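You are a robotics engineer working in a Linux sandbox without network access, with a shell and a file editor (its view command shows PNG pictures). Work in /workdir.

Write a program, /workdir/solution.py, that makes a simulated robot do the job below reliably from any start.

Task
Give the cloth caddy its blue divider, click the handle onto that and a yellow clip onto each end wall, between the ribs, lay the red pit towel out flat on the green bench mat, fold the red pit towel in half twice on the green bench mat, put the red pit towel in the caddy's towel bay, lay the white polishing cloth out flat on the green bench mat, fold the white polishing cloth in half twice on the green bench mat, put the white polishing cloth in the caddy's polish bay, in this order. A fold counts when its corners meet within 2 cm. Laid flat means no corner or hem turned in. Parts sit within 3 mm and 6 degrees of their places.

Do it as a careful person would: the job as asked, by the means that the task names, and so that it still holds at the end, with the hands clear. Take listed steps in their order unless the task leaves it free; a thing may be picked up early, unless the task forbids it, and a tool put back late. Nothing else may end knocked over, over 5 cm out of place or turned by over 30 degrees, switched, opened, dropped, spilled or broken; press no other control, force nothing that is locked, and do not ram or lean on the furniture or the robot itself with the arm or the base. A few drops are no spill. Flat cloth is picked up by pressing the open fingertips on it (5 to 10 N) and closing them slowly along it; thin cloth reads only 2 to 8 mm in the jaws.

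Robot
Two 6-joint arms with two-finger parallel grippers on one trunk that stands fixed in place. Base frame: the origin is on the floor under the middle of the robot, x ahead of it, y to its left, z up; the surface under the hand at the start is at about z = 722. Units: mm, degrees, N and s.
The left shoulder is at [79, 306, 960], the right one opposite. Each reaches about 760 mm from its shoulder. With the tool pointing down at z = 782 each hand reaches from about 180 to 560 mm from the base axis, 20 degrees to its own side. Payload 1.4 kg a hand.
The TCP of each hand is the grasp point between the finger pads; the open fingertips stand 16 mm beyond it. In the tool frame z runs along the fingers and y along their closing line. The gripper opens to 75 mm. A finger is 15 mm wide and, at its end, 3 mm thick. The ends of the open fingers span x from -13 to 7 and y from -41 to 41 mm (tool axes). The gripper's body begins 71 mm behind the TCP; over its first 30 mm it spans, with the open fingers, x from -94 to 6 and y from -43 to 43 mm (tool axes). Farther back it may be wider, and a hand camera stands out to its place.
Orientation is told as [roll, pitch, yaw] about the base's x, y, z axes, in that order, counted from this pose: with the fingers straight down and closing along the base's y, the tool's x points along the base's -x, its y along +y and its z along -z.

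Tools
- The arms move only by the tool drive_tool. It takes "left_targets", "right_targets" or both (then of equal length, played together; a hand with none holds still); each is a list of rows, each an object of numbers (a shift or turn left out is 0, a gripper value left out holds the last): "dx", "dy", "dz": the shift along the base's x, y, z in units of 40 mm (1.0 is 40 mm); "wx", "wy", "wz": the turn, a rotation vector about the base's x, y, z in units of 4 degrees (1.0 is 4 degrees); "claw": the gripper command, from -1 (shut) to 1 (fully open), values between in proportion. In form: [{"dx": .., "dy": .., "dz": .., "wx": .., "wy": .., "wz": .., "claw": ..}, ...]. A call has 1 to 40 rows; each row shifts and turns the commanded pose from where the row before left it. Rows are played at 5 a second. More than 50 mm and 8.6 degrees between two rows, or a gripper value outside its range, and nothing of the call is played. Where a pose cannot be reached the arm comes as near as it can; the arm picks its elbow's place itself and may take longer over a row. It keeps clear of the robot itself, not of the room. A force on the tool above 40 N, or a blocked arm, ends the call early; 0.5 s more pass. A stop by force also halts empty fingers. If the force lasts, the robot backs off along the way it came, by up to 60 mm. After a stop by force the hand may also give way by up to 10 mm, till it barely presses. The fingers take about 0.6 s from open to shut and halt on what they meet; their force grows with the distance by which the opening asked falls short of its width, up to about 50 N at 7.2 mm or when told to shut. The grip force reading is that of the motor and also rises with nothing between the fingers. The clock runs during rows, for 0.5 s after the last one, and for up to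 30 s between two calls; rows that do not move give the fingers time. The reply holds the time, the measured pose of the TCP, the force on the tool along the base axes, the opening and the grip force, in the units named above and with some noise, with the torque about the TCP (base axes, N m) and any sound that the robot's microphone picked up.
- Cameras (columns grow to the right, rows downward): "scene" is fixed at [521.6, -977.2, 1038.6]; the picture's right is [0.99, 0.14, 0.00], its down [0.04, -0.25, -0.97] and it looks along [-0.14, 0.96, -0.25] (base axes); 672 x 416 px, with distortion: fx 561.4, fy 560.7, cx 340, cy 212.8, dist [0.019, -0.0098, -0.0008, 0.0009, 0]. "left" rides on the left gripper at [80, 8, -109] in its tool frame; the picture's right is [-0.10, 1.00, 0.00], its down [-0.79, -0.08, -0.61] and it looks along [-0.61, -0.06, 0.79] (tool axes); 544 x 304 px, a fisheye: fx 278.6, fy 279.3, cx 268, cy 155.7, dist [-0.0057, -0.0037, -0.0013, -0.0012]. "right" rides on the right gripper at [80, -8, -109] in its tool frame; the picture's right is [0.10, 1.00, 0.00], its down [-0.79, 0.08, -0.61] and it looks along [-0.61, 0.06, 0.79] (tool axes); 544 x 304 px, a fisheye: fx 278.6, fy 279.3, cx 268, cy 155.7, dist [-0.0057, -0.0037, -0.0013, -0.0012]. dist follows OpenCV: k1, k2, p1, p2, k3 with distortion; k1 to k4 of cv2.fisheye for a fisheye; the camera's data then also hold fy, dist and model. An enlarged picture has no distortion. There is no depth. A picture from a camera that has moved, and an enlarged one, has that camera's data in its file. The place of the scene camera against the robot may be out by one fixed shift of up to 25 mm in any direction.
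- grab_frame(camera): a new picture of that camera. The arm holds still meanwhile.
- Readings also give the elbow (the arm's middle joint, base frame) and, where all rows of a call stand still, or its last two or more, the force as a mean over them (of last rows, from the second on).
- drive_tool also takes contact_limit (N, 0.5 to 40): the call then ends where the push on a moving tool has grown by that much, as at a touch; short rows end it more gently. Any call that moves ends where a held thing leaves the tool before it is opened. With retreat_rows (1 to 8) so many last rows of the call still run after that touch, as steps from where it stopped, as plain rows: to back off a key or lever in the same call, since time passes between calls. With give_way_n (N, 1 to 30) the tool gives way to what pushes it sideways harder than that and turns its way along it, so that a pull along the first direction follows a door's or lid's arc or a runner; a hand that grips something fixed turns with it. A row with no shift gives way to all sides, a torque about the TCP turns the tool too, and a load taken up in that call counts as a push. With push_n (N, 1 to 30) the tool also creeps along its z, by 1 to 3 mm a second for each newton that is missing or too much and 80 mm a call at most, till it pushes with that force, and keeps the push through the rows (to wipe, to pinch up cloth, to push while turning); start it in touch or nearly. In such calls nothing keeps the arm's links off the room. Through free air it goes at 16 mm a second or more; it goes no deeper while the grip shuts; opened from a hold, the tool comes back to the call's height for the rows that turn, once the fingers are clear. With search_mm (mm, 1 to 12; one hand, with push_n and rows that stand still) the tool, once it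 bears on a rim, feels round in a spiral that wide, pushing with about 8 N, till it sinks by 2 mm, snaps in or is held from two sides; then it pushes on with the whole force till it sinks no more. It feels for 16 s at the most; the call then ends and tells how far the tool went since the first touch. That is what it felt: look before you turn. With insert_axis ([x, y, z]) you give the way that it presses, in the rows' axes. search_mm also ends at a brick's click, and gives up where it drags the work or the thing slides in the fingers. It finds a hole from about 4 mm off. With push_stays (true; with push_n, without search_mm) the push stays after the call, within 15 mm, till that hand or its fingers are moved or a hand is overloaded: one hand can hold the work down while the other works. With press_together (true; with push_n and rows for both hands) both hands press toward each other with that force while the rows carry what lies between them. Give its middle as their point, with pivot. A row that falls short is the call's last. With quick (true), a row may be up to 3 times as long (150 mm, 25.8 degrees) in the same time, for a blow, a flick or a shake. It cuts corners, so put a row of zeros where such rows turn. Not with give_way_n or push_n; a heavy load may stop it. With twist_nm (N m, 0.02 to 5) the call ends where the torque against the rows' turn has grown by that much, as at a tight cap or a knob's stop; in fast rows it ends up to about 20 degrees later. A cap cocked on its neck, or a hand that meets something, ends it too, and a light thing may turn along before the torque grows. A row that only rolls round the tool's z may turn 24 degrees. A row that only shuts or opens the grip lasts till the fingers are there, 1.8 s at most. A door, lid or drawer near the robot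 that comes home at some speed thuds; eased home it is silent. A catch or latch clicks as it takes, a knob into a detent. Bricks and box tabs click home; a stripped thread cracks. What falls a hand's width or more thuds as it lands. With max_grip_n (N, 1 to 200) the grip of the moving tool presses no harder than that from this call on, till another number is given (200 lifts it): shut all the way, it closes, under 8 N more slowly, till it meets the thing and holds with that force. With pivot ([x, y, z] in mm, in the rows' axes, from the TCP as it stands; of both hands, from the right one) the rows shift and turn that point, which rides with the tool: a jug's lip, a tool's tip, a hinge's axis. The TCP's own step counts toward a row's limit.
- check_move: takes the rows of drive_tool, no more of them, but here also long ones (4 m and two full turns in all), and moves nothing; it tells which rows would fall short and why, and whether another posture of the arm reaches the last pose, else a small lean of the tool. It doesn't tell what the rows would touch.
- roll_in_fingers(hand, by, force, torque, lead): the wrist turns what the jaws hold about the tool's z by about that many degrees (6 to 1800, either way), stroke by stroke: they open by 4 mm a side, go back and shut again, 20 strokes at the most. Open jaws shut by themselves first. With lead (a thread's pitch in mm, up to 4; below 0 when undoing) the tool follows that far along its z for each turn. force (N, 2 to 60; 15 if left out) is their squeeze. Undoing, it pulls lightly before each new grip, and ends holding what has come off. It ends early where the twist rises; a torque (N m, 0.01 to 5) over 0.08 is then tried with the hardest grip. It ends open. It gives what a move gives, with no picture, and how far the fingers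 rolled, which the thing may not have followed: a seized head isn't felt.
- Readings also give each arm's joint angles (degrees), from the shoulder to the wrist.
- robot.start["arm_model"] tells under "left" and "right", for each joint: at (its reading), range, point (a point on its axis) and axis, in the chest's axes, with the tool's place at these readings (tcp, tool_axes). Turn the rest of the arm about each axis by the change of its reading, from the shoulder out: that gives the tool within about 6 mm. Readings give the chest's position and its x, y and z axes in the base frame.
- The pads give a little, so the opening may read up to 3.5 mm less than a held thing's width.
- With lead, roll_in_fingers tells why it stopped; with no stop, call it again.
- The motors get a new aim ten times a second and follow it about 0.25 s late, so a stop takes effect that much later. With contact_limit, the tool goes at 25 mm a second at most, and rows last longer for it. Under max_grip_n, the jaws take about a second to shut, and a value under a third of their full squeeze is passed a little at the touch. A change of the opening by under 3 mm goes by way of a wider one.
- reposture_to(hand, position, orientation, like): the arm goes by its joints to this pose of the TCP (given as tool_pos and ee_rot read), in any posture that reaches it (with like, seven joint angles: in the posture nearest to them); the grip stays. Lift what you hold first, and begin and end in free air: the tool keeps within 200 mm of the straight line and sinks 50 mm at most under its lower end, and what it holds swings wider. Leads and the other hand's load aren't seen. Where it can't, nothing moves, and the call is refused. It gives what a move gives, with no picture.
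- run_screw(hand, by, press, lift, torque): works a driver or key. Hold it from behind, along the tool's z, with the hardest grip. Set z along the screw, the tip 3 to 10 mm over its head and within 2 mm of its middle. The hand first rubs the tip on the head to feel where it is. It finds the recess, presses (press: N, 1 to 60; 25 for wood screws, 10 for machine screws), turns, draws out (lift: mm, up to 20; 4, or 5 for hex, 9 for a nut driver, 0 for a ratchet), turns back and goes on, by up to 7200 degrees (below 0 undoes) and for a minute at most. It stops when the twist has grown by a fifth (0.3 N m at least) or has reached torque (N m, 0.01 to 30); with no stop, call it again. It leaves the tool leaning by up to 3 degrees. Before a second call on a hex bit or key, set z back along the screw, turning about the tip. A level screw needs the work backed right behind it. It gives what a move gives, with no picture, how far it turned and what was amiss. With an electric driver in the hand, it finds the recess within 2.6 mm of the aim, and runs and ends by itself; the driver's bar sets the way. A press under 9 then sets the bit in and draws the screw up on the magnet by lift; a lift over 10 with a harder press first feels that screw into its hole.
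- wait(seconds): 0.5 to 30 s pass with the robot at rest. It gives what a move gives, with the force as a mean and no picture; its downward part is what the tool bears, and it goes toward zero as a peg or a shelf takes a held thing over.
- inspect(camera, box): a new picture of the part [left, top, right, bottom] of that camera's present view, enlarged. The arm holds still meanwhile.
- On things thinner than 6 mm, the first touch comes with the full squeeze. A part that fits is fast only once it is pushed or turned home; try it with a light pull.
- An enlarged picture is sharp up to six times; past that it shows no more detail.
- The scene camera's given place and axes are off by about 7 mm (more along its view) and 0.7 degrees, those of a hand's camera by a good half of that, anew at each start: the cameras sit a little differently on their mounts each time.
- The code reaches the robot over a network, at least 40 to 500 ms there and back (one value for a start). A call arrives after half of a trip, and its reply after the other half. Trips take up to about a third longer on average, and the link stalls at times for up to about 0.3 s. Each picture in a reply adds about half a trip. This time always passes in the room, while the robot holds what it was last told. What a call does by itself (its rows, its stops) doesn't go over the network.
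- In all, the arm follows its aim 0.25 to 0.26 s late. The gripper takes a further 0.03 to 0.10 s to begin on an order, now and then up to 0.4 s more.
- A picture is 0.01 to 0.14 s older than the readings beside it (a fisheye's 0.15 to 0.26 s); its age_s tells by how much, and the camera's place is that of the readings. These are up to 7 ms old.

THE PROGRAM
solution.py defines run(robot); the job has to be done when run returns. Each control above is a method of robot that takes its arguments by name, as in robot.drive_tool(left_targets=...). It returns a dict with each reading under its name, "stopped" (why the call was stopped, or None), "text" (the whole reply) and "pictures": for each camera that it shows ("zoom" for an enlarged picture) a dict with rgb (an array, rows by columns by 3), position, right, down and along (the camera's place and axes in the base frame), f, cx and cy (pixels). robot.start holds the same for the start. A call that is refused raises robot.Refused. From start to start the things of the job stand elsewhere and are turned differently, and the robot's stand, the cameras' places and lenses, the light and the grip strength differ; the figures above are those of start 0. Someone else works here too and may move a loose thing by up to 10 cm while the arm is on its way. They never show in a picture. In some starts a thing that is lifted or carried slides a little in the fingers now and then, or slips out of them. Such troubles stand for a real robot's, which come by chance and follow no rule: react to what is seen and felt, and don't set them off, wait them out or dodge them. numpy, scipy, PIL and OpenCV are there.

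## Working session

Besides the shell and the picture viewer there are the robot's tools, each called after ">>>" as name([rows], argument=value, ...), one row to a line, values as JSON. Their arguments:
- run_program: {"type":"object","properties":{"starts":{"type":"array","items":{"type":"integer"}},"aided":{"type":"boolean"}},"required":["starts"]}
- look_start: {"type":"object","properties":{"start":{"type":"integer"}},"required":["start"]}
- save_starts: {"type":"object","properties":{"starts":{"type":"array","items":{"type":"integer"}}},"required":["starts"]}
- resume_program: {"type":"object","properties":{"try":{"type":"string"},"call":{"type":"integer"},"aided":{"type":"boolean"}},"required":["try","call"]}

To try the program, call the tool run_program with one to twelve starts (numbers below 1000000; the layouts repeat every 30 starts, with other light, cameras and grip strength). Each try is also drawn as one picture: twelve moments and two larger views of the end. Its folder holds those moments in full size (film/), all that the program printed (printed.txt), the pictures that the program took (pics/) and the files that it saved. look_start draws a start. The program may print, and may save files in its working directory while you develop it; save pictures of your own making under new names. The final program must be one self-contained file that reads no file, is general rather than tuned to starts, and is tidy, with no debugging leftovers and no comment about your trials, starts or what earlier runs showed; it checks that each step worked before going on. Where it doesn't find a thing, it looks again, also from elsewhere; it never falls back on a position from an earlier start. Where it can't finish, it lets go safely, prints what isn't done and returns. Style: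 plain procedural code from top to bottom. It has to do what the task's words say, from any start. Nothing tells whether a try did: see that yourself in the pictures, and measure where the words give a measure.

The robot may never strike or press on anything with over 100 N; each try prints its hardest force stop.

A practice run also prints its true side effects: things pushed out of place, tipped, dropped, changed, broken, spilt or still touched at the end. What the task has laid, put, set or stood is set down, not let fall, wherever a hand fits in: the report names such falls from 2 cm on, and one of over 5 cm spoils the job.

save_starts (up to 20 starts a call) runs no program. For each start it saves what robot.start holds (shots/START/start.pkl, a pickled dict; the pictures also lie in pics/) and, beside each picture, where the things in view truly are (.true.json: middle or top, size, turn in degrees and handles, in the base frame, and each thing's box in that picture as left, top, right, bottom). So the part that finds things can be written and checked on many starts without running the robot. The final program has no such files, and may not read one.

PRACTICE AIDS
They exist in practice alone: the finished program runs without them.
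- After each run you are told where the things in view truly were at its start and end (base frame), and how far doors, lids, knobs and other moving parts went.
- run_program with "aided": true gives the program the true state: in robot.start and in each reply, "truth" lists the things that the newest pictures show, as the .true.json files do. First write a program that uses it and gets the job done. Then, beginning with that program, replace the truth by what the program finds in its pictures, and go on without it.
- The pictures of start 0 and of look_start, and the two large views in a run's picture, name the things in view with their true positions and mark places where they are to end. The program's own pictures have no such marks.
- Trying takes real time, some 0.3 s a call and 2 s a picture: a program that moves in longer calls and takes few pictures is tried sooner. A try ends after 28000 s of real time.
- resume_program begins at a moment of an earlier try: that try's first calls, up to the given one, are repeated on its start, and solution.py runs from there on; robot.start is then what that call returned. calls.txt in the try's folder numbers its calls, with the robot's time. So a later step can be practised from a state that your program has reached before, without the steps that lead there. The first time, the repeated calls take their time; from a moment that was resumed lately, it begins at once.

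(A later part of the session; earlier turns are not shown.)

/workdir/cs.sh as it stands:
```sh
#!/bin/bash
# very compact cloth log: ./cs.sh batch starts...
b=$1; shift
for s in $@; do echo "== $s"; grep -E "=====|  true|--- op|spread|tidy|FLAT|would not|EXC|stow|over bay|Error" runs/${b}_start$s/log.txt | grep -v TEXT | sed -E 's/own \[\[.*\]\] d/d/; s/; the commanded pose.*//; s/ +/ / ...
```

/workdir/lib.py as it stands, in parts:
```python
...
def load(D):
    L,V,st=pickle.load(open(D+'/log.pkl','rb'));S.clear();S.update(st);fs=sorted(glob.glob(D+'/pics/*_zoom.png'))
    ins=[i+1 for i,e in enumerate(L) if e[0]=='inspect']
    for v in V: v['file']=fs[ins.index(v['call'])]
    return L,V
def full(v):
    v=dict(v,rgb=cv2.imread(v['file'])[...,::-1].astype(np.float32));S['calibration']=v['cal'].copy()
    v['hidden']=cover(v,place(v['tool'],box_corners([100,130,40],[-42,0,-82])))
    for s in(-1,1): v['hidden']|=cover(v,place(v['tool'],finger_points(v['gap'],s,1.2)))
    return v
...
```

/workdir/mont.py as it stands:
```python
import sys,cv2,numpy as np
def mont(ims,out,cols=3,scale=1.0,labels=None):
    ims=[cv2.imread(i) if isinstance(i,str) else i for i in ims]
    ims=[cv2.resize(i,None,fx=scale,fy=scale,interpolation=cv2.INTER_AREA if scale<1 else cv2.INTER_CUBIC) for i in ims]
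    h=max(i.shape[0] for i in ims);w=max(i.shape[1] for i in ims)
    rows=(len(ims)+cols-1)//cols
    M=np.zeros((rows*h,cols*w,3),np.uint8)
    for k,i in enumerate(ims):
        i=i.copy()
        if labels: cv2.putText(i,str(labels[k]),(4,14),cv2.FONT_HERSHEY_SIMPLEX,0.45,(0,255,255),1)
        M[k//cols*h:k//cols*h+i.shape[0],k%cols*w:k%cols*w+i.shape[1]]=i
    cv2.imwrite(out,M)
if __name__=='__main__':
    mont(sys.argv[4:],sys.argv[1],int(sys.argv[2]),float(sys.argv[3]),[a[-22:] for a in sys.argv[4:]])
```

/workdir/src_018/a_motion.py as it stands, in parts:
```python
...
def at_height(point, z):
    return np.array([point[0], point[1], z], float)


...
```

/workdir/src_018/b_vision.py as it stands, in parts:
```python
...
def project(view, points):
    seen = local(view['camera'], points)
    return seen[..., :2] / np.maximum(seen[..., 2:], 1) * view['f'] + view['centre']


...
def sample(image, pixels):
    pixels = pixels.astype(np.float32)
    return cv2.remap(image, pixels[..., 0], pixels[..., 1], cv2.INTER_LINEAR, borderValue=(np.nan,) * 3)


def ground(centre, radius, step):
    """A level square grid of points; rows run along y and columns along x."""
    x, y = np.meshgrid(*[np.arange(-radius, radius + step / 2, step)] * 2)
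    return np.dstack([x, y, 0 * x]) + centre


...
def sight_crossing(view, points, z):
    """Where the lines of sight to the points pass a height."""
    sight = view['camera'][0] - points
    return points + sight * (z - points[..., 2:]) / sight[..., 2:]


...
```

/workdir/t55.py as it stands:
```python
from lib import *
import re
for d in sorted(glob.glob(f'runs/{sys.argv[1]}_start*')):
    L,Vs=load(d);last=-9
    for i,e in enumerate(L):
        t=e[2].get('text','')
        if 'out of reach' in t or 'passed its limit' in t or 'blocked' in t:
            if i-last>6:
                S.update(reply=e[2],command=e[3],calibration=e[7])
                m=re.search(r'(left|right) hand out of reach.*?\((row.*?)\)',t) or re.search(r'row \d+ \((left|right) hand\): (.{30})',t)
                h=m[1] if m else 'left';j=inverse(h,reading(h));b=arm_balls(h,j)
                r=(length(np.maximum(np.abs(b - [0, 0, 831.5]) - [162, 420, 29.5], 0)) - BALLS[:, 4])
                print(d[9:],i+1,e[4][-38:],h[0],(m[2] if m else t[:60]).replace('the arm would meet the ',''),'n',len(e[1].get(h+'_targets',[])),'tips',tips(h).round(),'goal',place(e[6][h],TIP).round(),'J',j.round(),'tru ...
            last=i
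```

```bash
cd /workdir && ./cs.sh 018 91 93 97 101 107 115 119 | cut -c1-230
```

```text
== 91

28  0.26 top 764 d [55,160,105,138,174,160] | op 43 13 2 1 False
35  0.35 top 766 d [79,202,166,194,265,183] | op 44 0 2 -1 True | spread 245.97 44.49 away False 106
46  0.64 top 747 d [89,246,219,235,332,160] | op 60 0 2 -1 False | spread 222.68 57.92 away True 111
56  0.86 top 748 d [225,256,202,239,343,308] | op 43 13 2 1 False | tidy [11.7 20.2 9.5 43.0] 3 80 16.47
68  0.72 top 752 d [167,256,188,254,317,304] | tidy back [ 8 81.5 5.3 67.0]
79  0.98 top 741 d [253,258,255,247,358,357] | op 60 0 2 1 True | tidy [ 6.1 5.2 8 15.6] 2 30 41.44
86  0.99 top 737 d [256,258,256,251,359,362] | FLAT
86 ===== fold white 208.2 {'overlap': 3.5,'margin': 6.0,'tilt': -5.0,'wipe': 3.5,'span2': 
86 ===== unfold 208.2
88  0.99 top 737 d [256,258,256,251,359,362] | FLAT
88 ===== fold white 210.1 {'overlap': 6.5,'margin': 9.0,'tilt': -5.0,'wipe': 2.0,'span2': 
88 ===== unfold 210.1
90  0.99 top 737 d [256,258,256,251,359,362] | FLAT
90 ===== fold white 211.8 {'overlap': 6.5,'margin': 9.0,'tilt': -5.0,'wipe': 3.5,'span2': 
106  0.53 top 737 d [10,257,24,255,248,265]
119  0.51 top 745 d [6,258,12,255,255,258]
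127  0.51 top 745 d [6,258,12,255,255,258]
136  0.51 top 744 d [6,258,12,255,255,258]
137 ===== fold2 310.2 8
162  0.35 top 762 d [125,26,111,23,131,103]
164 ===== unfold 355.7
166  0.35 top 762 d [125,26,111,23,131,103]
173  0.41 top 751 d [170,144,133,241,314,100] | op 43 13 2 -1 True | spread 171.55 36.82 away False 158
181  0.37 top 762 d [118,137,122,203,247,93] | op 43 13 2 1 True | spread 266.12 41.34 away True 69
191  0.34 top 763 d [139,189,160,189,301,50] | op 60 0 2 -1 True
201  0.38 top 767 d [132,217,190,190,262,62] | op 60 0 2 1 True | spread 247.85 47.33 away True 131
211  0.43 top 749 d [139,238,188,217,304,85] | op 44 0 2 -1 False | spread 183.2 41.43 away False 139
220  0.62 top 758 d [149,210,201,218,315,228] | op 43 13 2 -1 True | spread 183.49 21.91 away True -174
228  0.79 top 750 d [214,237,182,242,331,288]
== 93

28  0.27 top 783 d [64,166,105,150,192,163] | op 43 13 2 -1 True
35  0.56 top 769 d [162,178,106,238,199,275] | op 44 0 2 1 True | spread 275.47 45.43 away False 61
48  0.59 top 749 d [51,216,172,222,186,273] | op 43 13 2 -1 True | spread 244.8 45.82 away False 106
57  0.56 top 749 d [60,230,135,234,170,289] | op 44 0 2 -1 True
66  0.37 top 759 d [18,113,75,144,113,153] | op 60 0 2 -1 True | spread 85.56 58.77 away False 67
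74  0.48 top 756 d [3,211,99,227,211,228] | op 44 0 2 -1 False | spread 178.99 48.62 away True 175
82  0.42 top 754 d [21,214,90,228,234,212] | op 43 13 2 1 False | spread 224.58 48.18 away True 85
91  0.43 top 761 d [11,232,84,223,242,215] | op 44 0 2 -1 False
98  0.43 top 755 d [152,186,169,149,316,78] | op 60 0 2 1 True | spread 233.56 55.33 away False 148
107  0.41 top 751 d [200,184,188,179,317,21] | op 43 13 2 -1 True | spread 119.85 32.62 away True 49
115  0.56 top 757 d [234,129,182,192,317,191]
115 the white polishing cloth would not lie flat
117  0.56 top 757 d [234,129,182,192,317,191]
117 ===== unfold 344.8
119  0.56 top 757 d [234,129,182,192,317,191]
126  0.32 top 767 d [155,97,195,68,246,98] | op 60 0 2 1 False | spread 174.95 52.35 away True 154
135  0.32 top 762 d [198,93,202,181,244,110] | op 43 13 2 1 False | spread 185.9 44.44 away False 128
144  0.53 top 756 d [159,81,224,211,240,192] | op 43 13 2 -1 True | spread 173.73 26.57 away True 162
152  0.58 top 752 d [189,118,202,204,249,251] | op 60 0 2 1 True | spread 164.57 55.7 away True -178
160  0.5 top 758 d [203,95,181,196,257,213] | op 44 0 2 1 True | spread 198.74 46.1 away True 97
169  0.57 top 756 d [205,96,200,178,267,212]
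== 97

30  0.27 top 772 d [82,152,106,124,158,173] | op 44 0 2 -1 True
39  0.47 top 770 d [148,136,143,211,131,278] | op 60 0 2 -1 False | spread 215.89 61.5 away False 65
48  0.49 top 765 d [137,247,105,219,255,268] | op 43 13 2 1 False | spread 221.76 41.08 away True 87
57  0.88 top 745 d [201,239,243,242,344,309] | op 44 0 2 1 True | tidy [ 9.4 12.9 5.3 26.7] 3 67.47 16.8
69  0.74 top 752 d [194,242,178,242,307,304] | tidy back [13.4 69.1 11.8 70.7]
76  0.94 top 740 d [244,244,247,242,346,347] | op 44 0 2 1 False | tidy [ 9.7 10.4 7.6 15.1] 1 34.88 30.19
88  0.85 top 746 d [230,244,213,244,336,323] | tidy back [13.4 42.8 11.2 38.2]
102  0.95 top 740 d [255,248,247,246,354,349] | op 60 0 2 -1 True | tidy [ 7.6 8.3 5.9 10.6] 0 30 52.76
111  0.99 top 737 d [254,256,249,247,358,353] | tidy back [6.3 6 5.2 9.0]
121  0.99 top 737 d [253,258,251,250,362,352] | op 44 0 2 1 False | spread 230.53 47.01 away False 88
131  0.83 top 751 d [187,258,202,238,310,320] | op 60 0 2 1 False | tidy [ 6.8 44.1 5.3 46.4] 1 80 56.05
143  0.74 top 750 d [183,242,195,246,317,300] | tidy back [ 9.5 58.3 5.1 66.4]
155  0.92 top 745 d [222,255,246,245,349,335] | op 43 13 2 1 True | tidy [ 8.9 16.1 3.6 19.8] 3 53.5 10.66
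167  0.78 top 749 d [193,258,199,244,324,313] | tidy back [18 56.6 3.2 52.8]
176  0.97 top 737 d [255,253,240,246,351,351] | op 44 0 2 -1 True | tidy [ 8.5 3.6 4.6 13.8] 0 31.09 52.05
185  0.97 top 734 d [248,257,247,247,354,352] | tidy back [10.1 6.4 7.8 8.2]
192  0.99 top 734 d [252,257,248,250,362,350]
192 the white polishing cloth would not lie flat
194  0.99 top 734 d [252,257,248,250,362,350]
194 ===== fold white 401.9 {'overlap': 6.5,'margin': 9.0,'tilt': -5.0,'wipe': 3.5,'span2':
209  0.54 top 738 d [17,256,34,253,273,236]
219  0.5 top 747 d [4,254,2,255,255,254]
229  0.51 top 748 d [5,251,2,255,255,251]
239  0.51 top 748 d [5,251,2,255,255,251]
248  0.51 top 748 d [5,251,2,255,255,251]
258  0.51 top 748 d [5,251,2,255,255,251]
267  0.51 top 748 d [5,251,2,255,255,251]
276 ===== unfold 545.9
278  0.51 top 748 d [5,251,2,255,255,251]
285  0.6 top 775 d [141,162,128,151,48,288] | op 44 0 2 1 True | spread 251.75 46.43 away True 119
294  0.62 top 749 d [146,239,47,222,209,276] | op 44 0 2 1 False | spread 223.35 48.37 away False 72
308  0.86 top 751 d [233,253,215,214,340,304] | op 43 13 2 1 True | tidy [ 4.6 46.3 8.9 27.3] 1 80 44.92
320  0.74 top 754 d [194,231,202,237,320,293] | tidy back [24.4 52.6 14.6 69.5]
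332  0.89 top 750 d [195,256,248,247,345,323]
== 101

30  0.25 top 776 d [60,155,122,116,165,154] | op 44 0 2 -1 True
37  0.47 top 774 d [144,138,166,223,138,298] | op 44 0 2 -1 True | spread 278.93 35.4 away False 114
47  0.51 top 760 d [241,242,156,224,68,327] | op 60 0 2 1 False | spread 155.66 51.23 away True 56
55  0.6 top 761 d [179,197,92,227,142,281] | op 43 13 2 -1 True | spread 239.95 40.5 away True -178
64  0.86 top 745 d [192,257,231,240,307,344] | op 44 0 2 -1 True | tidy [ 9.5 29.8 6 46.7] 3 80 68.44
71  0.71 top 758 d [187,249,177,252,305,314] | tidy back [ 8.4 75 10.6 72.4]
83  0.94 top 742 d [243,256,258,248,355,355] | op 43 13 2 -1 False | tidy [ 5.4 10 6.6 19.2] 3 52.42 65.47
95  0.8 top 750 d [200,256,206,257,329,325] | tidy back [ 6 55.3 13.7 51.2]
105  0.96 top 738 d [255,257,256,252,362,359] | FLAT
105 ===== fold white 244.1 {'overlap': 3.5,'margin': 6.0,'tilt': -13.0,'wipe': 2.0,'span2'
119  0.56 top 737 d [23,255,26,255,255,258]
128  0.52 top 737 d [7,259,6,253,259,254]
137  0.52 top 738 d [6,259,5,256,260,256]
138 ===== fold2 320.6 30
154 ===== unfold 356.9
156  0.4 top 759 d [20,253,21,229,242,241]
163  0.41 top 763 d [212,97,150,184,303,105] | op 43 13 2 -1 True | spread 166.05 43.02 away True 128
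172  0.73 top 755 d [188,255,166,221,311,281] | op 60 0 2 1 False | spread 228.11 63.6 away False 77
179  0.9 top 750 d [249,241,246,252,353,346] | op 60 0 2 1 True | spread 230.76 65.86 away False 90
187  0.89 top 750 d [252,237,245,254,354,344] | op 44 0 2 1 True | spread 226.64 44.55 away True -179
196  0.9 top 746 d [250,237,243,253,350,345] | op 44 0 2 1 False | tidy [ 7.5 12.4 10.2 23.9] 3 61.75 48.81
208  0.78 top 751 d [251,190,254,209,324,319] | tidy back [ 8.2 60.6 8.8 50.7]
220  0.94 top 746 d [248,254,246,256,358,352] | op 43 13 2 -1 False | tidy [ 7.5 5.4 9.9 20.2] 3 54.39 57.28
232  0.8 top 749 d [248,202,254,217,328,325] | tidy back [ 9.2 45.6 7.5 50.7]
241  0.96 top 743 d [250,253,250,256,357,355] | op 43 13 2 1 False | tidy [ 4.2 7.1 6.2 14.9] 1 30 29.44
253  0.89 top 748 d [251,215,250,255,353,332] | tidy back [ 8.1 37.2 6.9 19.2]
265  1 top 730 d [252,256,255,254,359,361] | FLAT
265 ===== fold white 636.9 {'overlap': 3.5,'margin': 8.5,'tilt': -5.0,'wipe': 2.0,'span2':
288  0.51 top 744 d [251,7,254,15,257,248]
300  0.51 top 740 d [255,5,252,14,251,257]
313  0.51 top 739 d [255,3,256,10,257,255]
314 ===== fold2 723.7 30
333  0.26 top 756 d [7,13,19,16,8,23]
== 107

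28  0.26 top 778 d [64,155,121,145,177,171] | op 44 0 2 -1 True
35  0.48 top 772 d [153,122,161,213,144,278] | op 43 13 2 -1 False | spread 227.66 50.53 away False 67
48  0.62 top 749 d [83,253,164,228,180,310] | op 60 0 2 1 True | spread 239.6 65.25 away True 76
56  0.83 top 743 d [191,256,189,252,312,321] | op 44 0 2 1 False | tidy [ 6.9 39 10.9 40.9] 3 80 6.62
63  0.7 top 746 d [191,256,173,232,304,304] | tidy back [ 5.3 75.6 17 78.8]
71  1 top 731 d [258,254,251,255,357,362] | FLAT
71 ===== fold white 196.4 {'overlap': 6.5,'margin': 9.0,'tilt': -5.0,'wipe': 3.5,'span2': 
91  0.52 top 737 d [15,257,15,256,256,258]
99  0.51 top 742 d [5,252,2,256,254,254]
107  0.52 top 742 d [5,253,3,256,255,254]
117  0.52 top 742 d [5,253,3,256,255,254]
127  0.52 top 742 d [5,253,3,256,255,254]
137  0.52 top 742 d [5,253,3,256,255,254]
148  0.52 top 742 d [5,253,3,256,255,254]
156 ===== unfold 377.5
158  0.52 top 742 d [5,253,3,256,255,254]
165  0.44 top 780 d [161,149,152,134,41,295] | op 44 0 2 1 True | spread 205.41 44.23 away False 168
174  0.41 top 762 d [241,74,184,30,167,258] | op 44 0 2 -1 False | spread 208.99 47.95 away False 99
183  0.53 top 757 d [233,132,243,85,230,287] | op 44 0 2 1 True | spread 235.13 45.4 away True 96
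192  0.87 top 749 d [250,248,243,219,349,329] | op 43 13 2 -1 True | tidy [16.4 25.3 15.6 21.7] 3 57.37 11.95
204  0.8 top 752 d [250,209,253,195,324,321] | tidy back [14.6 51.8 4.4 46.5]
212  0.96 top 737 d [254,252,243,251,355,352] | op 44 0 2 1 True | tidy [12.2 7.4 4.2 12.7] 0 38.44 59.4
219  1 top 731 d [254,254,256,251,357,360] | FLAT
219 ===== fold white 569.2 {'overlap': 6.5,'margin': 9.0,'tilt': -13.0,'wipe': 3.5,'span2'
232  0.52 top 737 d [256,12,255,11,263,247]
240  0.52 top 735 d [257,4,255,6,254,258]
250  0.52 top 735 d [257,4,255,6,254,259]
260  0.52 top 735 d [257,4,255,5,254,257]
270  0.52 top 735 d [257,4,255,5,254,257]
280  0.52 top 735 d [257,4,255,5,254,258]
281 ===== fold2 704.1 8
== 115

30  0.25 top 779 d [63,170,77,172,182,187] | op 60 0 2 -1 True
37  0.48 top 754 d [142,138,80,237,163,213] | op 44 0 2 -1 False | spread 217.74 46.46 away False 69
46  0.42 top 754 d [12,180,79,244,177,245] | op 44 0 2 1 True | spread 198.76 50.52 away True 90
54  0.86 top 747 d [229,184,211,255,281,333] | op 60 0 2 -1 True | tidy [36.3 25.1 5.2 24.4] 0 80 79.38
61  0.88 top 746 d [244,223,200,256,323,327] | tidy back [13.9 18.3 30.7 34.5]
68  0.96 top 739 d [249,235,230,258,335,352] | op 60 0 2 1 True | tidy [10.4 8.2 11.7 16.8] 3 47.67 36.84
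75  0.83 top 753 d [208,255,202,258,327,329] | tidy back [ 6.7 42 6.6 51.7]
83  0.99 top 733 d [253,252,248,258,355,361] | FLAT
83 ===== fold white 227.8 {'overlap': 3.5,'margin': 6.0,'tilt': -5.0,'wipe': 2.0,'span2': 
95  0.54 top 741 d [19,257,27,257,264,252]
103  0.51 top 742 d [5,251,6,257,252,257]
111  0.51 top 740 d [6,257,3,258,258,257]
121  0.51 top 741 d [6,256,2,258,259,255]
122 ===== fold2 325.7 8
145  0.27 top 760 d [27,10,17,8,17,26]
154  0.27 top 757 d [22,12,14,11,10,24]
163  0.27 top 756 d [19,9,16,12,10,22]
173  0.27 top 756 d [18,10,14,12,8,22]
175 ===== stow 435.7 trial mid 30 0 0.5 | stow 0 right [ 1 -0 0.0] 77.36
180 over bay open 0.13 top 929 d [22,17,10,5,5,27]
184  0.23 top 755 d [28,18,9,5,11,27]
184 ===== stow 465 real mid 30 0 0.5 | stow 0 right [1 0.1 0.0] 68.89
189 over bay open 0.1 top 934 d [32,26,7,2,7,33] | stowed open 0.23 top 764 d [23,22,9,2,11,24]
198  0.47 top 768 d [90,204,133,188,198,247] | op 43 13 2 -1 True
205  0.72 top 755 d [121,256,234,248,268,334] | op 43 13 2 -1 False
212  0.51 top 754 d [86,160,218,245,76,274] | op 60 0 2 -1 True | spread 184.14 52.67 away True 117
221  0.57 top 757 d [90,201,208,232,122,316] | op 60 0 2 1 False | spread 188.54 56.46 away True 89
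230  0.56 top 761 d [86,181,199,217,168,292] | op 60 0 2 1 False
239  0.5 top 754 d [72,100,186,230,43,274]
== 119

30  0.25 top 778 d [55,149,127,140,182,151] | op 60 0 2 -1 False
37  0.51 top 771 d [158,107,190,207,147,289] | op 60 0 2 -1 True | spread 201.1 66.65 away True 123
47  0.57 top 764 d [244,109,191,156,177,298] | op 44 0 2 -1 True | spread 232.86 47.59 away False 98
56  0.88 top 738 d [255,203,254,210,325,329] | op 43 13 2 -1 True | tidy [ 4.4 30 8.1 31.8] 1 74.09 51.49
68  0.73 top 754 d [257,191,254,175,312,316] | tidy back [ 9.5 68.1 8.5 67.5]
75  0.99 top 732 d [258,254,254,255,362,359] | FLAT
75 ===== fold white 184.2 {'overlap': 6.5,'margin': 11.5,'tilt': -13.0,'wipe': 3.5,'span2'
90  0.54 top 737 d [258,31,258,14,272,243]
98  0.51 top 741 d [258,5,257,7,253,261]
107  0.52 top 740 d [258,6,253,7,251,259]
117  0.52 top 740 d [258,6,253,7,251,259]
126  0.52 top 740 d [258,6,253,7,251,259]
135  0.52 top 740 d [258,6,253,7,251,259]
144  0.52 top 740 d [258,6,253,7,251,259]
151 ===== unfold 340.9
153  0.52 top 740 d [258,6,253,7,251,259]
160  0.47 top 761 d [115,255,150,169,320,120] | op 44 0 2 1 True | spread 239.84 45.5 away False 164
172  0.49 top 748 d [74,245,173,205,294,203] | op 43 13 2 1 True | spread 187.51 48.92 away True 113
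180  0.68 top 754 d [191,201,244,193,335,244] | op 43 13 2 1 True | spread 236.78 39.81 away False -176
189  0.9 top 745 d [250,245,230,237,349,331] | op 60 0 2 1 True | tidy [11.2 30.9 21.2 14.4] 1 75.78 68.7
197  0.98 top 734 d [249,249,249,254,357,350] | tidy back [ 5.4 7 5.4 11.6]
209  1 top 731 d [251,257,257,257,364,358] | FLAT
209 ===== fold white 520.1 {'overlap': 3.5,'margin': 8.5,'tilt': -13.0,'wipe': 3.5,'span2'
222  0.51 top 733 d [252,4,258,2,256,254]
231  0.51 top 733 d [254,4,258,2,257,256]
239  0.51 top 734 d [249,5,258,5,254,254]
248  0.52 top 737 d [256,7,257,2,255,258]
257  0.52 top 737 d [255,6,258,2,256,257]
266  0.52 top 736 d [254,6,258,2,256,256]
275  0.52 top 736 d [254,6,258,2,256,256]
276 ===== fold2 664.6 8
305  0.26 top 758 d [29,27,18,15,21,14]
314  0.25 top 757 d [22,22,17,14,16,8]
323  0.25 top 755 d [20,20,17,13,15,7]
326 ===== stow 754.6 real mid 30 0 0.5 | stow 2 right [ 1 -0 0.0] 74.41
331 over bay open 0.11 top 930 d [5,14,17,5,14,3] | stowed open 0.22 top 771 d [17,17,22,10,26,8]
```

```bash
cd /workdir && for s in 90 92 96; do echo == $s; awk '/===== fold /{f=1} /===== unfold/{f=0} f' runs/018_start$s/log.txt | grep -E "=====|HEMS|wipe|rest|overlap|STACK|nudge|shut|TEXT|fold pair" | sed -E 's/ +/ /g; s/\.0\b//g; s/\[ /[/g; s/, /,/g' | cut -d' ' -f2- | cut -c1-130 | awk '/^rest/{printf " r%s", substr($0,7); next} {printf "\n%s", $0}' | cut -c1-210; done
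```

```text
== 90

===== fold red 135.3 {'overlap': 3.5,'margin': 8.5,'tilt': -13,'wipe': 3.5,'span2': 72}
TEXT do>first_fold>drape>pinch_up>send ['stopped in row 7 (right hand): the held thing left the tool; the commanded pose is now th
TEXT do>first_fold>drape>pinch_up>send ['stopped in row 4 (right hand): the held thing left the tool; the commanded pose is now th
shut left open 5.3 tilt 22 dir -7 off [33.5 -3 6.9] Fz 12 49.7
shut right open 6.7 tilt 0 dir -7 off [25.6 2.6 6.6] Fz 14.5 18.9
HEMS est [-9.2 -6.4] [5.2 -7.7] [21.8 -9.2] true [-7.2 -15.4] [24.2 -16.7]
wipe [('l',[38,108],[12,-22],30),('r',[-39,-107],[-17,-10],0)] r [25.5 -0 10.4] [19.6 0 9.9] r [13.9 -2.7 9.5] [12.8 -0.8 10.1] r [-2.2 -3.2 9.8] [-0.6 -0.8 10.3]
HEMS est [-1.9 -7.7] [6.6 -8.2] [17.7 -8.8] true [-0 -8.9] [17.4 -12.6]
wipe [('l',[52,91],[6,-17],30),('r',[-50,-113],[-8,-6],0)] r [17.7 0 10.3] [10.3 0 9.6] r [13.8 0.4 9.7] [8.7 0 9.6] r [12.2 -0 9.6] [4.8 -0.7 9.9] r [11.3 -0.5 10.2] [-2.2 -0.8 9.5] r [-14.7 -5.4 9.7] [-3.1 -0
HEMS est [0.9 -7.2] [5.2 -7.3] [18.8 -7.4] true [0.6 -6.7] [13.5 -10.5]
wipe [('l',[63,70],[2,-13],36),('r',[-51,-116],[-7,-3],0)] r [13.5 -0 10.5] [8 0 9.5] r [9.8 -1 9.7] [6.4 -0.1 9.7] r [5.2 -2.7 9.6] [4.9 -0 9.9] r [0 -3.4 9.8] [-1.1 -0.8 9.8]
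HEMS est [4.5 0.1] [0.1 0] [21.2 0.5] true [4.4 0.6] [13.7 -11.2]
wipe [('l',[68,62],[1,-14],36),('r',[-57,-120],[-0,1],0)] r [14.2 0 10.4] [0.8 0 9.2] r [11.4 -0.9 9.7] [1 0.1 9.1] r [10.6 -1.4 10.7] [1 0.1 9] r [-2.4 -4.1 9.7] [1 0.1 9]
HEMS est [5.9 0.1] [0.1 0] [20.9 0.5] true [5.2 1.5] [13.3 -12.5]
wipe [('l',[73,51],[-1,-15],36),('r',[-57,-119],[1,1],0)] r [15 -0 10.1] [1.4 0 9.6] r [13.6 0.3 10.2] [1.4 0.5 9.1] r [3.6 -4.4 9.5] [1.1 0.4 9.5] r [2.6 -5 10.9] [1 0.5 9.4] r [2.1 -4.5 11] [1.1 0.4 9.3] r [2
HEMS est [8.4 0.5] [0.1 0] [29.1 1.7] true [4.4 2.5] [12.5 -14.3]
wipe [('l',[76,35],[-4,-16],40),('r',[-56,-120],[1,2],0)] r [16.2 0 10.7] [2.5 0 9.4] r [12.9 -0.7 9.9] [2.7 0.4 9.2] r [11.7 -1.2 11.1] [2.4 0.3 9.4] r [4.3 -3.4 9.6] [1.9 0.1 9.6] r [1.9 -4.4 11.4] [0.9 -0.1 
HEMS est [7.6 0.6] [-0.1 -0] [33.3 2.6] true [5 3.4] [13.1 -13.7]
wipe [('l',[77,24],[-4,-16],44),('r',[-56,-120],[2,2],0)] r [16.1 -0 10.6] [3.3 0 9.5] r [12 -0.7 9.8] [3.3 0.6 9.3] r [8.4 -3.2 11.1] [3 0.5 9.2] r [-10.7 -0.2 10.6] [2.8 -0.1 9.1] r [-10.7 -0.3 10.6] [1.9 0 9
===== fold red 653.3 {'overlap': 6.5,'margin': 11.5,'tilt': -13,'wipe': 3.5,'span2': 58}
TEXT do>first_fold>drape>pinch_up>send ['stopped in row 7 (right hand): the held thing left the tool; the commanded pose is now th
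TEXT do>first_fold>drape>pinch_up>send ['stopped in row 6 (left hand): the held thing left the tool; the commanded pose is now the
shut left open 4.2 tilt 12 dir 6 off [23.2 -3.3 6.2] Fz 9.8 50.3
shut right open 6.4 tilt 0 dir 6 off [29 -1.5 7] Fz 10.8 18.7
HEMS est [8.6 -5.8] [13.4 -6] [18.9 -6.3] true [9.4 -3.1] [24.6 0]
wipe [('l',[38,95],[18,-9],30),('r',[-62,-109],[3,-5],0)] r [19.6 0 10] [5.4 0 9.8] r [10.7 -0.1 9.2] [4.3 0.2 9.9] r [1.7 0.5 9.2] [-0.2 0.5 9.8]
HEMS est [7.1 -5.5] [12 -5.6] [15.2 -5.6] true [6.7 0.3] [17 0.4]
wipe [('l',[51,87],[11,-6],30),('r',[-60,-112],[2,-1],0)] r [12 0 9.5] [1.7 -0 9.6] r [6.3 0.7 9.8] [1 -0.1 9.6] r [3.9 0.5 10.5] [1 -0.1 9.5] r [-3.3 0.1 9.3] [1 -0.1 9.4]
HEMS est [7.1 -0] [11.3 -0.1] [14.1 -0.1] true [6.7 0.5] [15.6 1.2]
wipe [('l',[55,83],[10,-4],30),('r',[-60,-112],[2,-0],0)] r [10.7 0 10.4] [1.8 0 9.5] r [8 1.2 9.4] [1.3 -0.1 9.6] r [7 0.8 10.4] [0.7 0.3 9.7] r [2 1 9.4] [0.7 0.5 9.6] r [1.9 1 9.2] [0.8 0.5 9.6] r [1.8 0.9 9
HEMS est [7 0] [9.4 0] [14.9 0] true [7.5 1.2] [15.3 0.1]
wipe [('r',[-1,-16],[-2,1],0)] r [2.1 0 10.3] r [2 -0 10.2] r [1.3 0.1 10.2] r [0.9 0.1 10.3]
HEMS est [7.6 0.1] [9.4 0.1] [14.3 0.1] true [7.5 1.2] [15.3 0.1]
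wipe [('r',[-1,-16],[-2,1],0)] r [2.1 0 10.2] r [2.3 0.4 10] r [1.7 -0.4 10.3] r [1.1 0.2 10.5] r [0.5 0.3 10.4]
HEMS est [7.8 0.1] [9.6 0.1] [14.8 0.1] true [7.5 1.2] [15.3 0.2]
wipe [('r',[-1,-15],[-2,1],0)] r [1.9 0 10.1] r [2 0 10.5] r [1.7 -0 10.2] r [1.3 0.1 10.1] r [0.4 0.1 10.2]
HEMS est [7.8 0.1] [9.5 0.1] [14.2 0.1] true [7.5 1.2] [15.3 0.2]
== 92

===== fold red 151.7 {'overlap': 3.5,'margin': 6,'tilt': -13,'wipe': 2,'span2': 72}
TEXT do>first_fold>drape>pinch_up>send ['stopped in row 7 (left hand): the held thing left the tool; the commanded pose is now the
shut left open 5.7 tilt 12 dir -4 off [24.8 -5.1 5.6] Fz 10.6 57.1
shut right open 3.5 tilt 0 dir -4 off [25.4 0.8 6.9] Fz 13.3 57.4
HEMS est [7 -7.3] [11.2 -7.3] [8.9 -7.3] true [10 2] [11.8 2.8]
wipe [('l',[37,107],[7,-0],22),('r',[-50,-106],[5,-0],0)] r [7.4 -0 10.7] [5.4 0 10.1] r [2.8 -0.9 10.3] [4.8 -0.1 10.4] r [2.5 -1 9.9] [4.8 0 10.2] r [-4.1 0.4 10] [3.9 -0.1 10.4] r [-3.8 0.4 10.1] [-0.3 -0.3 
HEMS est [5.2 -7.8] [10.2 -7.8] [10.4 -7.8] true [5.4 0.2] [12.1 -0.1]
wipe [('r',[3,-2],[4,-2],0)] r [4.2 0 10.8] r [3.9 -0.1 10.9] r [3.5 0.1 11.1] r [3.3 0.3 10.8] r [-0.1 0.3 10.9]
HEMS est [5.3 -6.6] [10.2 -6.6] [10 -6.6] true [5.4 0.2] [12.1 -0]
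wipe [('r',[3,-2],[4,-2],0)] r [4.2 0 10.8] r [3.9 -0.1 10.6] r [3.5 0.1 10.6] r [2.7 0 10.7] r [0.5 0.3 10.8]
HEMS est [5.5 -7.2] [9.5 -7.2] [10.2 -7.2] true [5.4 0.2] [12.1 -0]
wipe [('r',[4,-3],[3,-1],0)] r [3.4 0 10.6] r [3.9 -0.6 10.5] r [3.2 0.1 10.5] r [3 0.1 10.4] r [-0.8 -0.1 10.8]
HEMS est [3.7 -6.6] [5.4 -6.6] [7.5 -6.6] true [4.5 -0.2] [12.1 0]
===== fold2 262.8 30
fold pair 1.56
overlap 5
overlap 5.5
overlap 2.5
shut left open 8.3 tilt 44 dir 65 off [31.2 -10.1 10.4] Fz 9.2 23.3
shut right open 2.4 tilt 13 dir 65 off [29.5 -7.8 6.3] Fz 8.5 12.9
STACK red gap 49.68 [-17.2 -1.8] [29.5 -12.3] [28.2 -22.1] z [3 4 3 9]
nudge 3
wipe [('r',[38,34],[-30,-30],0)] r [42.4 0 15.9] r [0.9 2 15.1]
STACK red gap 39.36 [-6.9 -5.1] [28 -3.4] [31.7 -12.7] z [5 5 3 7]
nudge 3
wipe [('r',[14,2],[-31,-20],0)] r [36.6 0 15.9] r [-0.7 1.5 14]
STACK red gap 42.58 [-5.1 -7.7] [29.3 3.2] [37.2 -2.8] z [7 5 3 4]
nudge 3
wipe [('r',[-13,-22],[-38,-10],0)] r [39.8 0 16.9] r [-5.3 0.1 15.3]
STACK red gap 41.98 [-1.9 -7.8] [26.2 13.8] [35 12.1] z [7 5 3 3]
== 96

===== fold red 140.1 {'overlap': 3.5,'margin': 6,'tilt': -5,'wipe': 3.5,'span2': 58}
shut left open 4.4 tilt 22 dir 11 off [19.7 -4 6.7] Fz 12 58
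shut right open 7.7 tilt 0 dir 1 off [32.1 -0.6 5.2] Fz 11.8 28.9
HEMS est [7.9 -0.2] [14.3 -0.4] [17.9 -0.5] true [8.9 -2.5] [19.6 -1.9]
wipe [('l',[43,99],[12,-8],36),('r',[-54,-109],[2,-4],0)] r [14.8 -0 11.2] [4.6 0 9.6] r [6.8 1.3 10.5] [3.1 1.1 9.8] r [2.4 1.1 10.3] [2.4 1.3 10.1] r [1.9 1.1 11.1] [1.3 1 9.6] r [1.7 1 9.9] [1.4 1 9.5] r [0.
HEMS est [8 -7.9] [13.2 -7.9] [14.5 -7.9] true [9 -2] [16.5 0.8]
wipe [('l',[52,91],[11,-5],36),('r',[-53,-109],[3,-4],0)] r [11.6 0 11.6] [4.5 0 9.6] r [3.2 -0.3 10.6] [2.7 1.5 9.4] r [2.7 -0.4 11.3] [2.4 1.4 9.4] r [0.1 -0.2 10.3] [2.1 1.6 9.5] r [-0.1 -0.3 10.1] [1.7 1.4 
HEMS est [6.1 -7.8] [12.4 -7.9] [13.2 -7.9] true [5.4 -1.6] [14.8 0.2]
wipe [('l',[59,87],[9,-5],40),('r',[-50,-111],[-0,-2],0)] r [9.8 0 10.9] [1.7 0 9.4] r [4.3 0.2 10.7] [0.7 -0.3 9.2] r [3.4 0.2 11.1] [0.6 -0.4 9.2] r [-2.8 -0.8 10.4] [0.6 -0.4 9.1]
HEMS est [7 -7.2] [11.6 -7.2] [13.4 -7.2] true [6.3 -0.9] [13 -0.4]
wipe [('r',[6,-10],[5,-3],0)] r [5.6 0 9.5] r [4.4 0.9 9.6] r [4.1 1.1 9.5] r [3.2 1.2 9.7] r [1.5 0.7 9.6] r [1.3 0.7 9.6] r [1 0.6 9.6]
HEMS est [6 -6] [11 -6.1] [13.1 -6.1] true [6.3 -0.9] [13.9 0]
wipe [('r',[7,-11],[4,-2],0)] r [5 -0 9.6] r [4.3 0.8 9.9] r [4 0.8 9.7] r [3 0.8 9.6] r [2.1 0.9 9.6] r [0.3 0.4 9.8]
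HEMS est [5.3 -7.3] [10.7 -7.4] [13.4 -7.4] true [5.5 -1.5] [13.4 0.8]
wipe [('r',[8,-11],[4,-2],0)] r [4.7 -0 9.3] r [3.7 0.5 9.7] r [3.4 0.5 9.7] r [3.2 1 9.4] r [2.5 0.7 9.4] r [2 0.8 9.3] r [1.9 0.8 9.3]
HEMS est [5.5 -6.7] [10.8 -6.7] [13.2 -6.8] true [5.5 -1.5] [13.4 0.8]
wipe [('r',[8,-11],[4,-2],0)] r [4.8 0 9.3] r [4 0.9 9.8] r [3.7 1 9.7] r [2.6 0.7 9.5] r [2.2 0.7 9.4] r [1.9 0.5 9.4] r [1.8 0.7 9.5]
```

```bash
cd /workdir && for s in 91 101 107 115 119; do echo == $s; awk '/HEMS/{h=$0} /===== fold /{v=$0} /===== fold2/{f=1; print v; print h} /===== unfold|===== stow/{f=0} f' runs/018_start$s/log.txt | grep -E "=====|HEMS|wipe|overlap|STACK|shut|TEXT|fold pair|placed|lifted" | grep -v "left the tool" | sed -E 's/ +/ /g; s/\.0\b//g; s/\[ /[/g; s/, /,/g' | cut -d' ' -f2- | cut -c1-150; done; python3 t55.py 018 | cut -c1-170 | head -40
```

```text
== 91
===== fold white 211.8 {'overlap': 6.5,'margin': 9,'tilt': -5,'wipe': 3.5,'span2': 58}
HEMS est [10.4 0.6] [7.6 0.4] [-10.1 -0.6] true [12.1 0.6] [4.9 3.6]
===== fold2 310.2 8
fold pair 6.34
overlap 7
shut left open 2 tilt 52 dir 65 off [22.4 -12.4 7.8] Fz 9 58.2
shut right open 2 tilt 5 dir 66 off [30.4 -2.2 5.1] Fz 11.3 59.1
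lifted [2,2] [[109,71,3],[119,95,8],[8,-136,1],[24,-118,3]]
placed [([-51,61,18],2),([-27,-37,14],1.5)] own [[66,-27,1],[85,100,35],[59,104,1],[77,-6,2]]
STACK white gap 131.19 [-13 110.7] [23.1 13.9] [-29.4 127.9] z [2 1 31 1]
== 101
===== fold white 244.1 {'overlap': 3.5,'margin': 6,'tilt': -13,'wipe': 2,'span2': 72}
HEMS est [6.7 -6.5] [8 -6.5] [3.6 -6.5] true [6.7 0.4] [3.8 3.4]
===== fold2 320.6 30
fold pair 1.73
overlap 2.5
shut left open 2.2 tilt 52 dir 61 off [29.9 -11.9 9] Fz 7.3 56.8
shut right open 0.2 tilt 13 dir 61 off [35.4 -6 4.7] Fz 11 44.3
lifted [2.2,0.2] [[-43,-122,4],[-34,-140,3],[85,84,10],[64,81,3]]
===== fold white 636.9 {'overlap': 3.5,'margin': 8.5,'tilt': -5,'wipe': 2,'span2': 72}
HEMS est [11.6 -5.3] [9.8 -5.4] [-15.9 -6.9] true [10.8 -0.3] [3.3 -1.5]
===== fold2 723.7 30
fold pair 4.24
overlap 3.5
shut left open 7.1 tilt 52 dir 61 off [31.2 -9.6 6.9] Fz 9 6.3
shut right open 1.6 tilt 5 dir 61 off [28.9 -3.2 4.6] Fz 10.6 57.1
lifted [2.3,1.6] [[-41,-120,7],[62,79,4],[49,87,1],[-53,-108,3]]
placed [([-84,63,20],2.3),([-63,-36,13],1.6)] own [[38,7,1],[46,-3,3],[54,19,1],[24,15,1]]
STACK white gap 23.6 [-11.3 -11.5] [3.2 7.1] [6.7 -5.4] z [1 1 4 1]
== 107
===== fold white 569.2 {'overlap': 6.5,'margin': 9,'tilt': -13,'wipe': 3.5,'span2': 72}
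HEMS est [-9.2 0.3] [7.3 -0.2] [7 -0.2] true [2.5 -3.3] [5.8 -0.8]
===== fold2 704.1 8
fold pair 6.44
overlap 3.5
overlap 7.5
shut left open 2 tilt 52 dir 65 off [33.7 -11 5.5] Fz 8 57.4
shut right open 0 tilt 9 dir 65 off [25 -2.4 4.2] Fz 9.5 44.6
lifted [2,0] [[69,100,3],[-39,-127,16],[-32,-108,6],[59,73,6]]
== 115
===== fold white 227.8 {'overlap': 3.5,'margin': 6,'tilt': -5,'wipe': 2,'span2': 72}
HEMS est [8.8 0.4] [7.1 0.3] [-3.7 -0.2] true [6 -2.2] [2.7 -0.7]
===== fold2 325.7 8
fold pair 7.32
overlap 1.5
overlap 4.5
shut left open 7.1 tilt 52 dir 61 off [36.8 -13.8 7.5] Fz 10.3 30.6
shut right open 2.2 tilt 9 dir 61 off [27.1 -1.2 4.7] Fz 8.1 15
lifted [6.1,2.2] [[-27,-128,3],[-39,-116,3],[76,77,2],[88,67,1]]
placed [([-88,65,15],6),([-61,-38,15],2.2)] own [[40,-11,1],[42,16,3],[41,10,7],[48,-9,1]]
STACK white gap 27.07 [9.4 -25.4] [8 1.2] [5.6 -16.1] z [2 1 1 7]
wipe [('r',[34,-8],[-7,12],0)]
STACK white gap 24.35 [8.9 -20.3] [10.3 4] [3.7 -9.3] z [3 1 1 5]
wipe [('r',[36,-5],[-10,12],0)]
STACK white gap 22.85 [8.1 -17.4] [11 5.2] [3.7 -9.3] z [2 1 1 5]
wipe [('r',[36,-2],[-10,12],0)]
STACK white gap 22.36 [6.9 -16.8] [11 5.2] [3.2 -7.4] z [2 1 1 5]
== 119
===== fold white 520.1 {'overlap': 3.5,'margin': 8.5,'tilt': -13,'wipe': 3.5,'span2': 72}
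HEMS est [-0.2 0] [6.5 -0.2] [7.1 -0.2] true [-1.4 -1.8] [5.8 1.8]
===== fold2 664.6 8
fold pair 10.48
overlap 5.5
overlap 3
shut left open 7.4 tilt 52 dir 63 off [29.7 -12.5 6.9] Fz 10 17.3
shut right open 1.8 tilt 2 dir 62 off [21.4 -3.7 5] Fz 9.7 54.6
lifted [2.6,1.8] [[-41,-109,3],[55,82,4],[72,81,2],[-39,-116,3]]
placed [([-79,64,21],2.7),([-62,-38,13],1.8)] own [[29,-1,1],[50,22,1],[50,-6,1],[40,10,1]]
STACK white gap 29.73 [-13.6 7.5] [5.2 18.1] [11.7 -8.1] z [1 1 1 1]
wipe [('r',[35,-5],[-16,10],0)]
STACK white gap 22.67 [-11.7 8.1] [2.3 17.3] [7.4 -4.1] z [1 1 2 1]
wipe [('r',[29,-5],[-12,10],0)]
STACK white gap 20.62 [-10 9.6] [3.3 17.6] [6.9 -2.2] z [1 1 1 1]
start100 66 do>lay_flat>spread>pinch_up>send l row 3: other arm; short by 12.0 mm and 0.0 degrees n 4 tips [429.0 -98.0 744.0] goal [ 428.0 -100.0  756.0] J [-59.0  78.0 
start100 92 do>lay_flat>spread>pinch_up>send l row 14: the arm can't take that pose from this posture; short by 6.0 mm and 1.0 degrees n 16 tips [464.0 -88.0 730.0] goal 
start100 104 do>lay_flat>spread>pinch_up>send l the force on the tool passed i n 15 tips [ 348.0 -136.0  730.0] goal [ 368.0 -125.0  724.0] J [-58.0  51.0  94.0   1.0  80
start100 114 do>lay_flat>spread>pinch_up>send l row 1: other arm; short by 32.0 mm and 4.0 degrees n 4 tips [ 429.0 -110.0  726.0] goal [ 432.0 -108.0  744.0] J [-53.0  7
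start107 227 do>first_fold>drape>drop_cloth>send l row 1: the arm can't take that pose from this posture; short by 0.0 mm and 3.0 degrees n 10 tips [465.0 -46.0 741.0] go
start92 211 do>lay_flat>spread>pinch_up>send r the force on the tool passed i n 16 tips [ 279.0 -216.0  735.0] goal [ 281.0 -208.0  724.0] J [ -1.0  20.0 164.0 -27.0  50.
start96 177 flat>spread>smooth_out>drop_cloth>send r the force on the tool passed i n 15 tips [ 322.0 -319.0  728.0] goal [ 341.0 -313.0  796.0] J [ -6.0  24.0 139.0   9.
```

```bash
cd /workdir && cat lib.py | head -60; cat t54.py; ls runs/018_start92/pics | tail -30 | tr '\n' ' '
```

```text
import glob,pickle,os,sys,json
from mont import mont
exec(''.join(open(f).read() for f in sorted(glob.glob('/workdir/src/[a-d]_*.py'))))
np.set_printoptions(suppress=True,linewidth=200,precision=1,floatmode='fixed')
def load(D):
    L,V,st=pickle.load(open(D+'/log.pkl','rb'));S.clear();S.update(st);fs=sorted(glob.glob(D+'/pics/*_zoom.png'))
    ins=[i+1 for i,e in enumerate(L) if e[0]=='inspect']
    for v in V: v['file']=fs[ins.index(v['call'])]
    return L,V
def full(v):
    v=dict(v,rgb=cv2.imread(v['file'])[...,::-1].astype(np.float32));S['calibration']=v['cal'].copy()
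    v['hidden']=cover(v,place(v['tool'],box_corners([100,130,40],[-42,0,-82])))
    for s in(-1,1): v['hidden']|=cover(v,place(v['tool'],finger_points(v['gap'],s,1.2)))
    return v
def dots(im,v,P,col,r=1):
    for u in project(v,np.reshape(P,(-1,3))):
        if abs(u).max()<2000: cv2.circle(im,tuple((u*8).round().astype(int).tolist()),int(r*8),col,-1,cv2.LINE_AA,3)
def overlay(v):
    v=full(v);im=cv2.imread(v['file'])
    for n,c,e in LANDMARKS: e=placed_edges(frame(n),e);dots(im,v,e[in_sight(v,c,e),0],(0,0,255),.7)
    cv2.drawContours(im,cv2.findContours(np.uint8(v['hidden']),0,1)[0],-1,(255,0,255))
    for n,p in v.get('parts',[]): dots(im,v,placed_edges(p,part_edges(n))[:,0],(255,0,0) if n!='divider' else (0,255,255),.7)
    return im
from lib import *
ims=[];names=[]
for a in sys.argv[2:]:
    d=f'runs/{sys.argv[1]}_start{a}';L,Vs=load(d)
    for i,e in enumerate(L[:-1]):
        if 'stow' in e[4] and 'stow' not in L[i+1][4]:
            v=full([v for v in Vs if v['call']>i][0]);n=[v for v in Vs if 'cloth' in v and v['call']<=i][-1]['cloth']['name']
            t=[t for t in L[v['call']-1][2]['truth'] if t['name']==n][0];c=np.array([t for e in L for t in e[2].get('truth',[]) if t['name']=='cloth caddy'][0]['centre'])
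            off=frame('mat')[0]+[25,268,0]-c*FLAT;m=np.array(t['centre'])+off
            if m[1]<c[1]-130: continue
            m=at_height(c+off+[89 if n[0]=='r' else -89,0,0],745);g=ground(m,120,.75).transpose(1,0,2)[::-1,::-1];im=np.ascontiguousarray(np.uint8(np.nan_to_num(sample(v['rgb'],project(v,g))))[...,::-1])
            for p in np.array(t['own_corners'])+off: p=sight_crossing(v,p,745);cv2.circle(im,(int(160-(p-m)[1]/.75),int(160-(p-m)[0]/.75)),3,(255,0,0),-1)
            ims.append(im);names.append('%s:%d %.2f %d'%(a,v['call'],t['lies_open'],t['top_z']))
while len(ims)%6: ims.append(ims[0]*0);names.append('')
mont(ims,'/workdir/v/a.png',6,1,names)
209_zoom.json 209_zoom.png 210_zoom.json 210_zoom.png 217_zoom.json 217_zoom.png 218_zoom.json 218_zoom.png 225_zoom.json 225_zoom.png 226_zoom.json 226_zoom.png 227_scene.json 227_scene.png 229_zoom.json 229_zoom.png 237_zoom.json 237_zoom.png 239_zoom.json 239_zoom.png 248_zoom.json 248_zoom.png 257_zoom.json 257_zoom.png 266_zoom.json 266_zoom.png 268_zoom.json 268_zoom.png 277_zoom.json 277_zoom.png 
```

```bash
cd /workdir && cat > t60.py <<'E'
from lib import *
# top-down maps at given calls: batch start:call ...
ims=[];names=[];cache={}
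R=float(sys.argv[2]);cols=int(sys.argv[3])
for a in sys.argv[4:]:
    s,cs=a.split(':');d=f'runs/{sys.argv[1]}_start{s}';L,Vs=load(d)
    for c in cs.split(','):
        k=[i for i,v in enumerate(Vs) if 'cloth' in v and v['call']<=int(c)][-1];cl=Vs[k]['cloth'];v=full(Vs[k])
        m=at_height(cl['outline'].mean(0),730);n=1800//cols;g=ground(m,R,2*R/n).transpose(1,0,2)[::-1,::-1][:n,:n]
        im=np.ascontiguousarray(np.uint8(np.nan_to_num(sample(v['rgb'],project(v,g))))[...,::-1])
        for p in cl['own']: p=sight_crossing(v,p,730);cv2.circle(im,(int(n/2-(p-m)[1]*n/2/R),int(n/2-(p-m)[0]*n/2/R)),3,(255,0,0),-1)
        ims.append(im);names.append('%s:%s %.2f %d'%(s,c,cl['truth']['lies_open'],cl['truth']['top_z']))
while len(ims)%cols: ims.append(ims[0]*0);names.append('')
mont(ims,'/workdir/v/a.png',cols,1,names)
E
python3 t60.py 018 150 6 92:88,128,167,188 90:80,139 101:288,313,333 115:95,121,145 119:222,275,305 96:83,150 91:162
```

```text
(no output)
```

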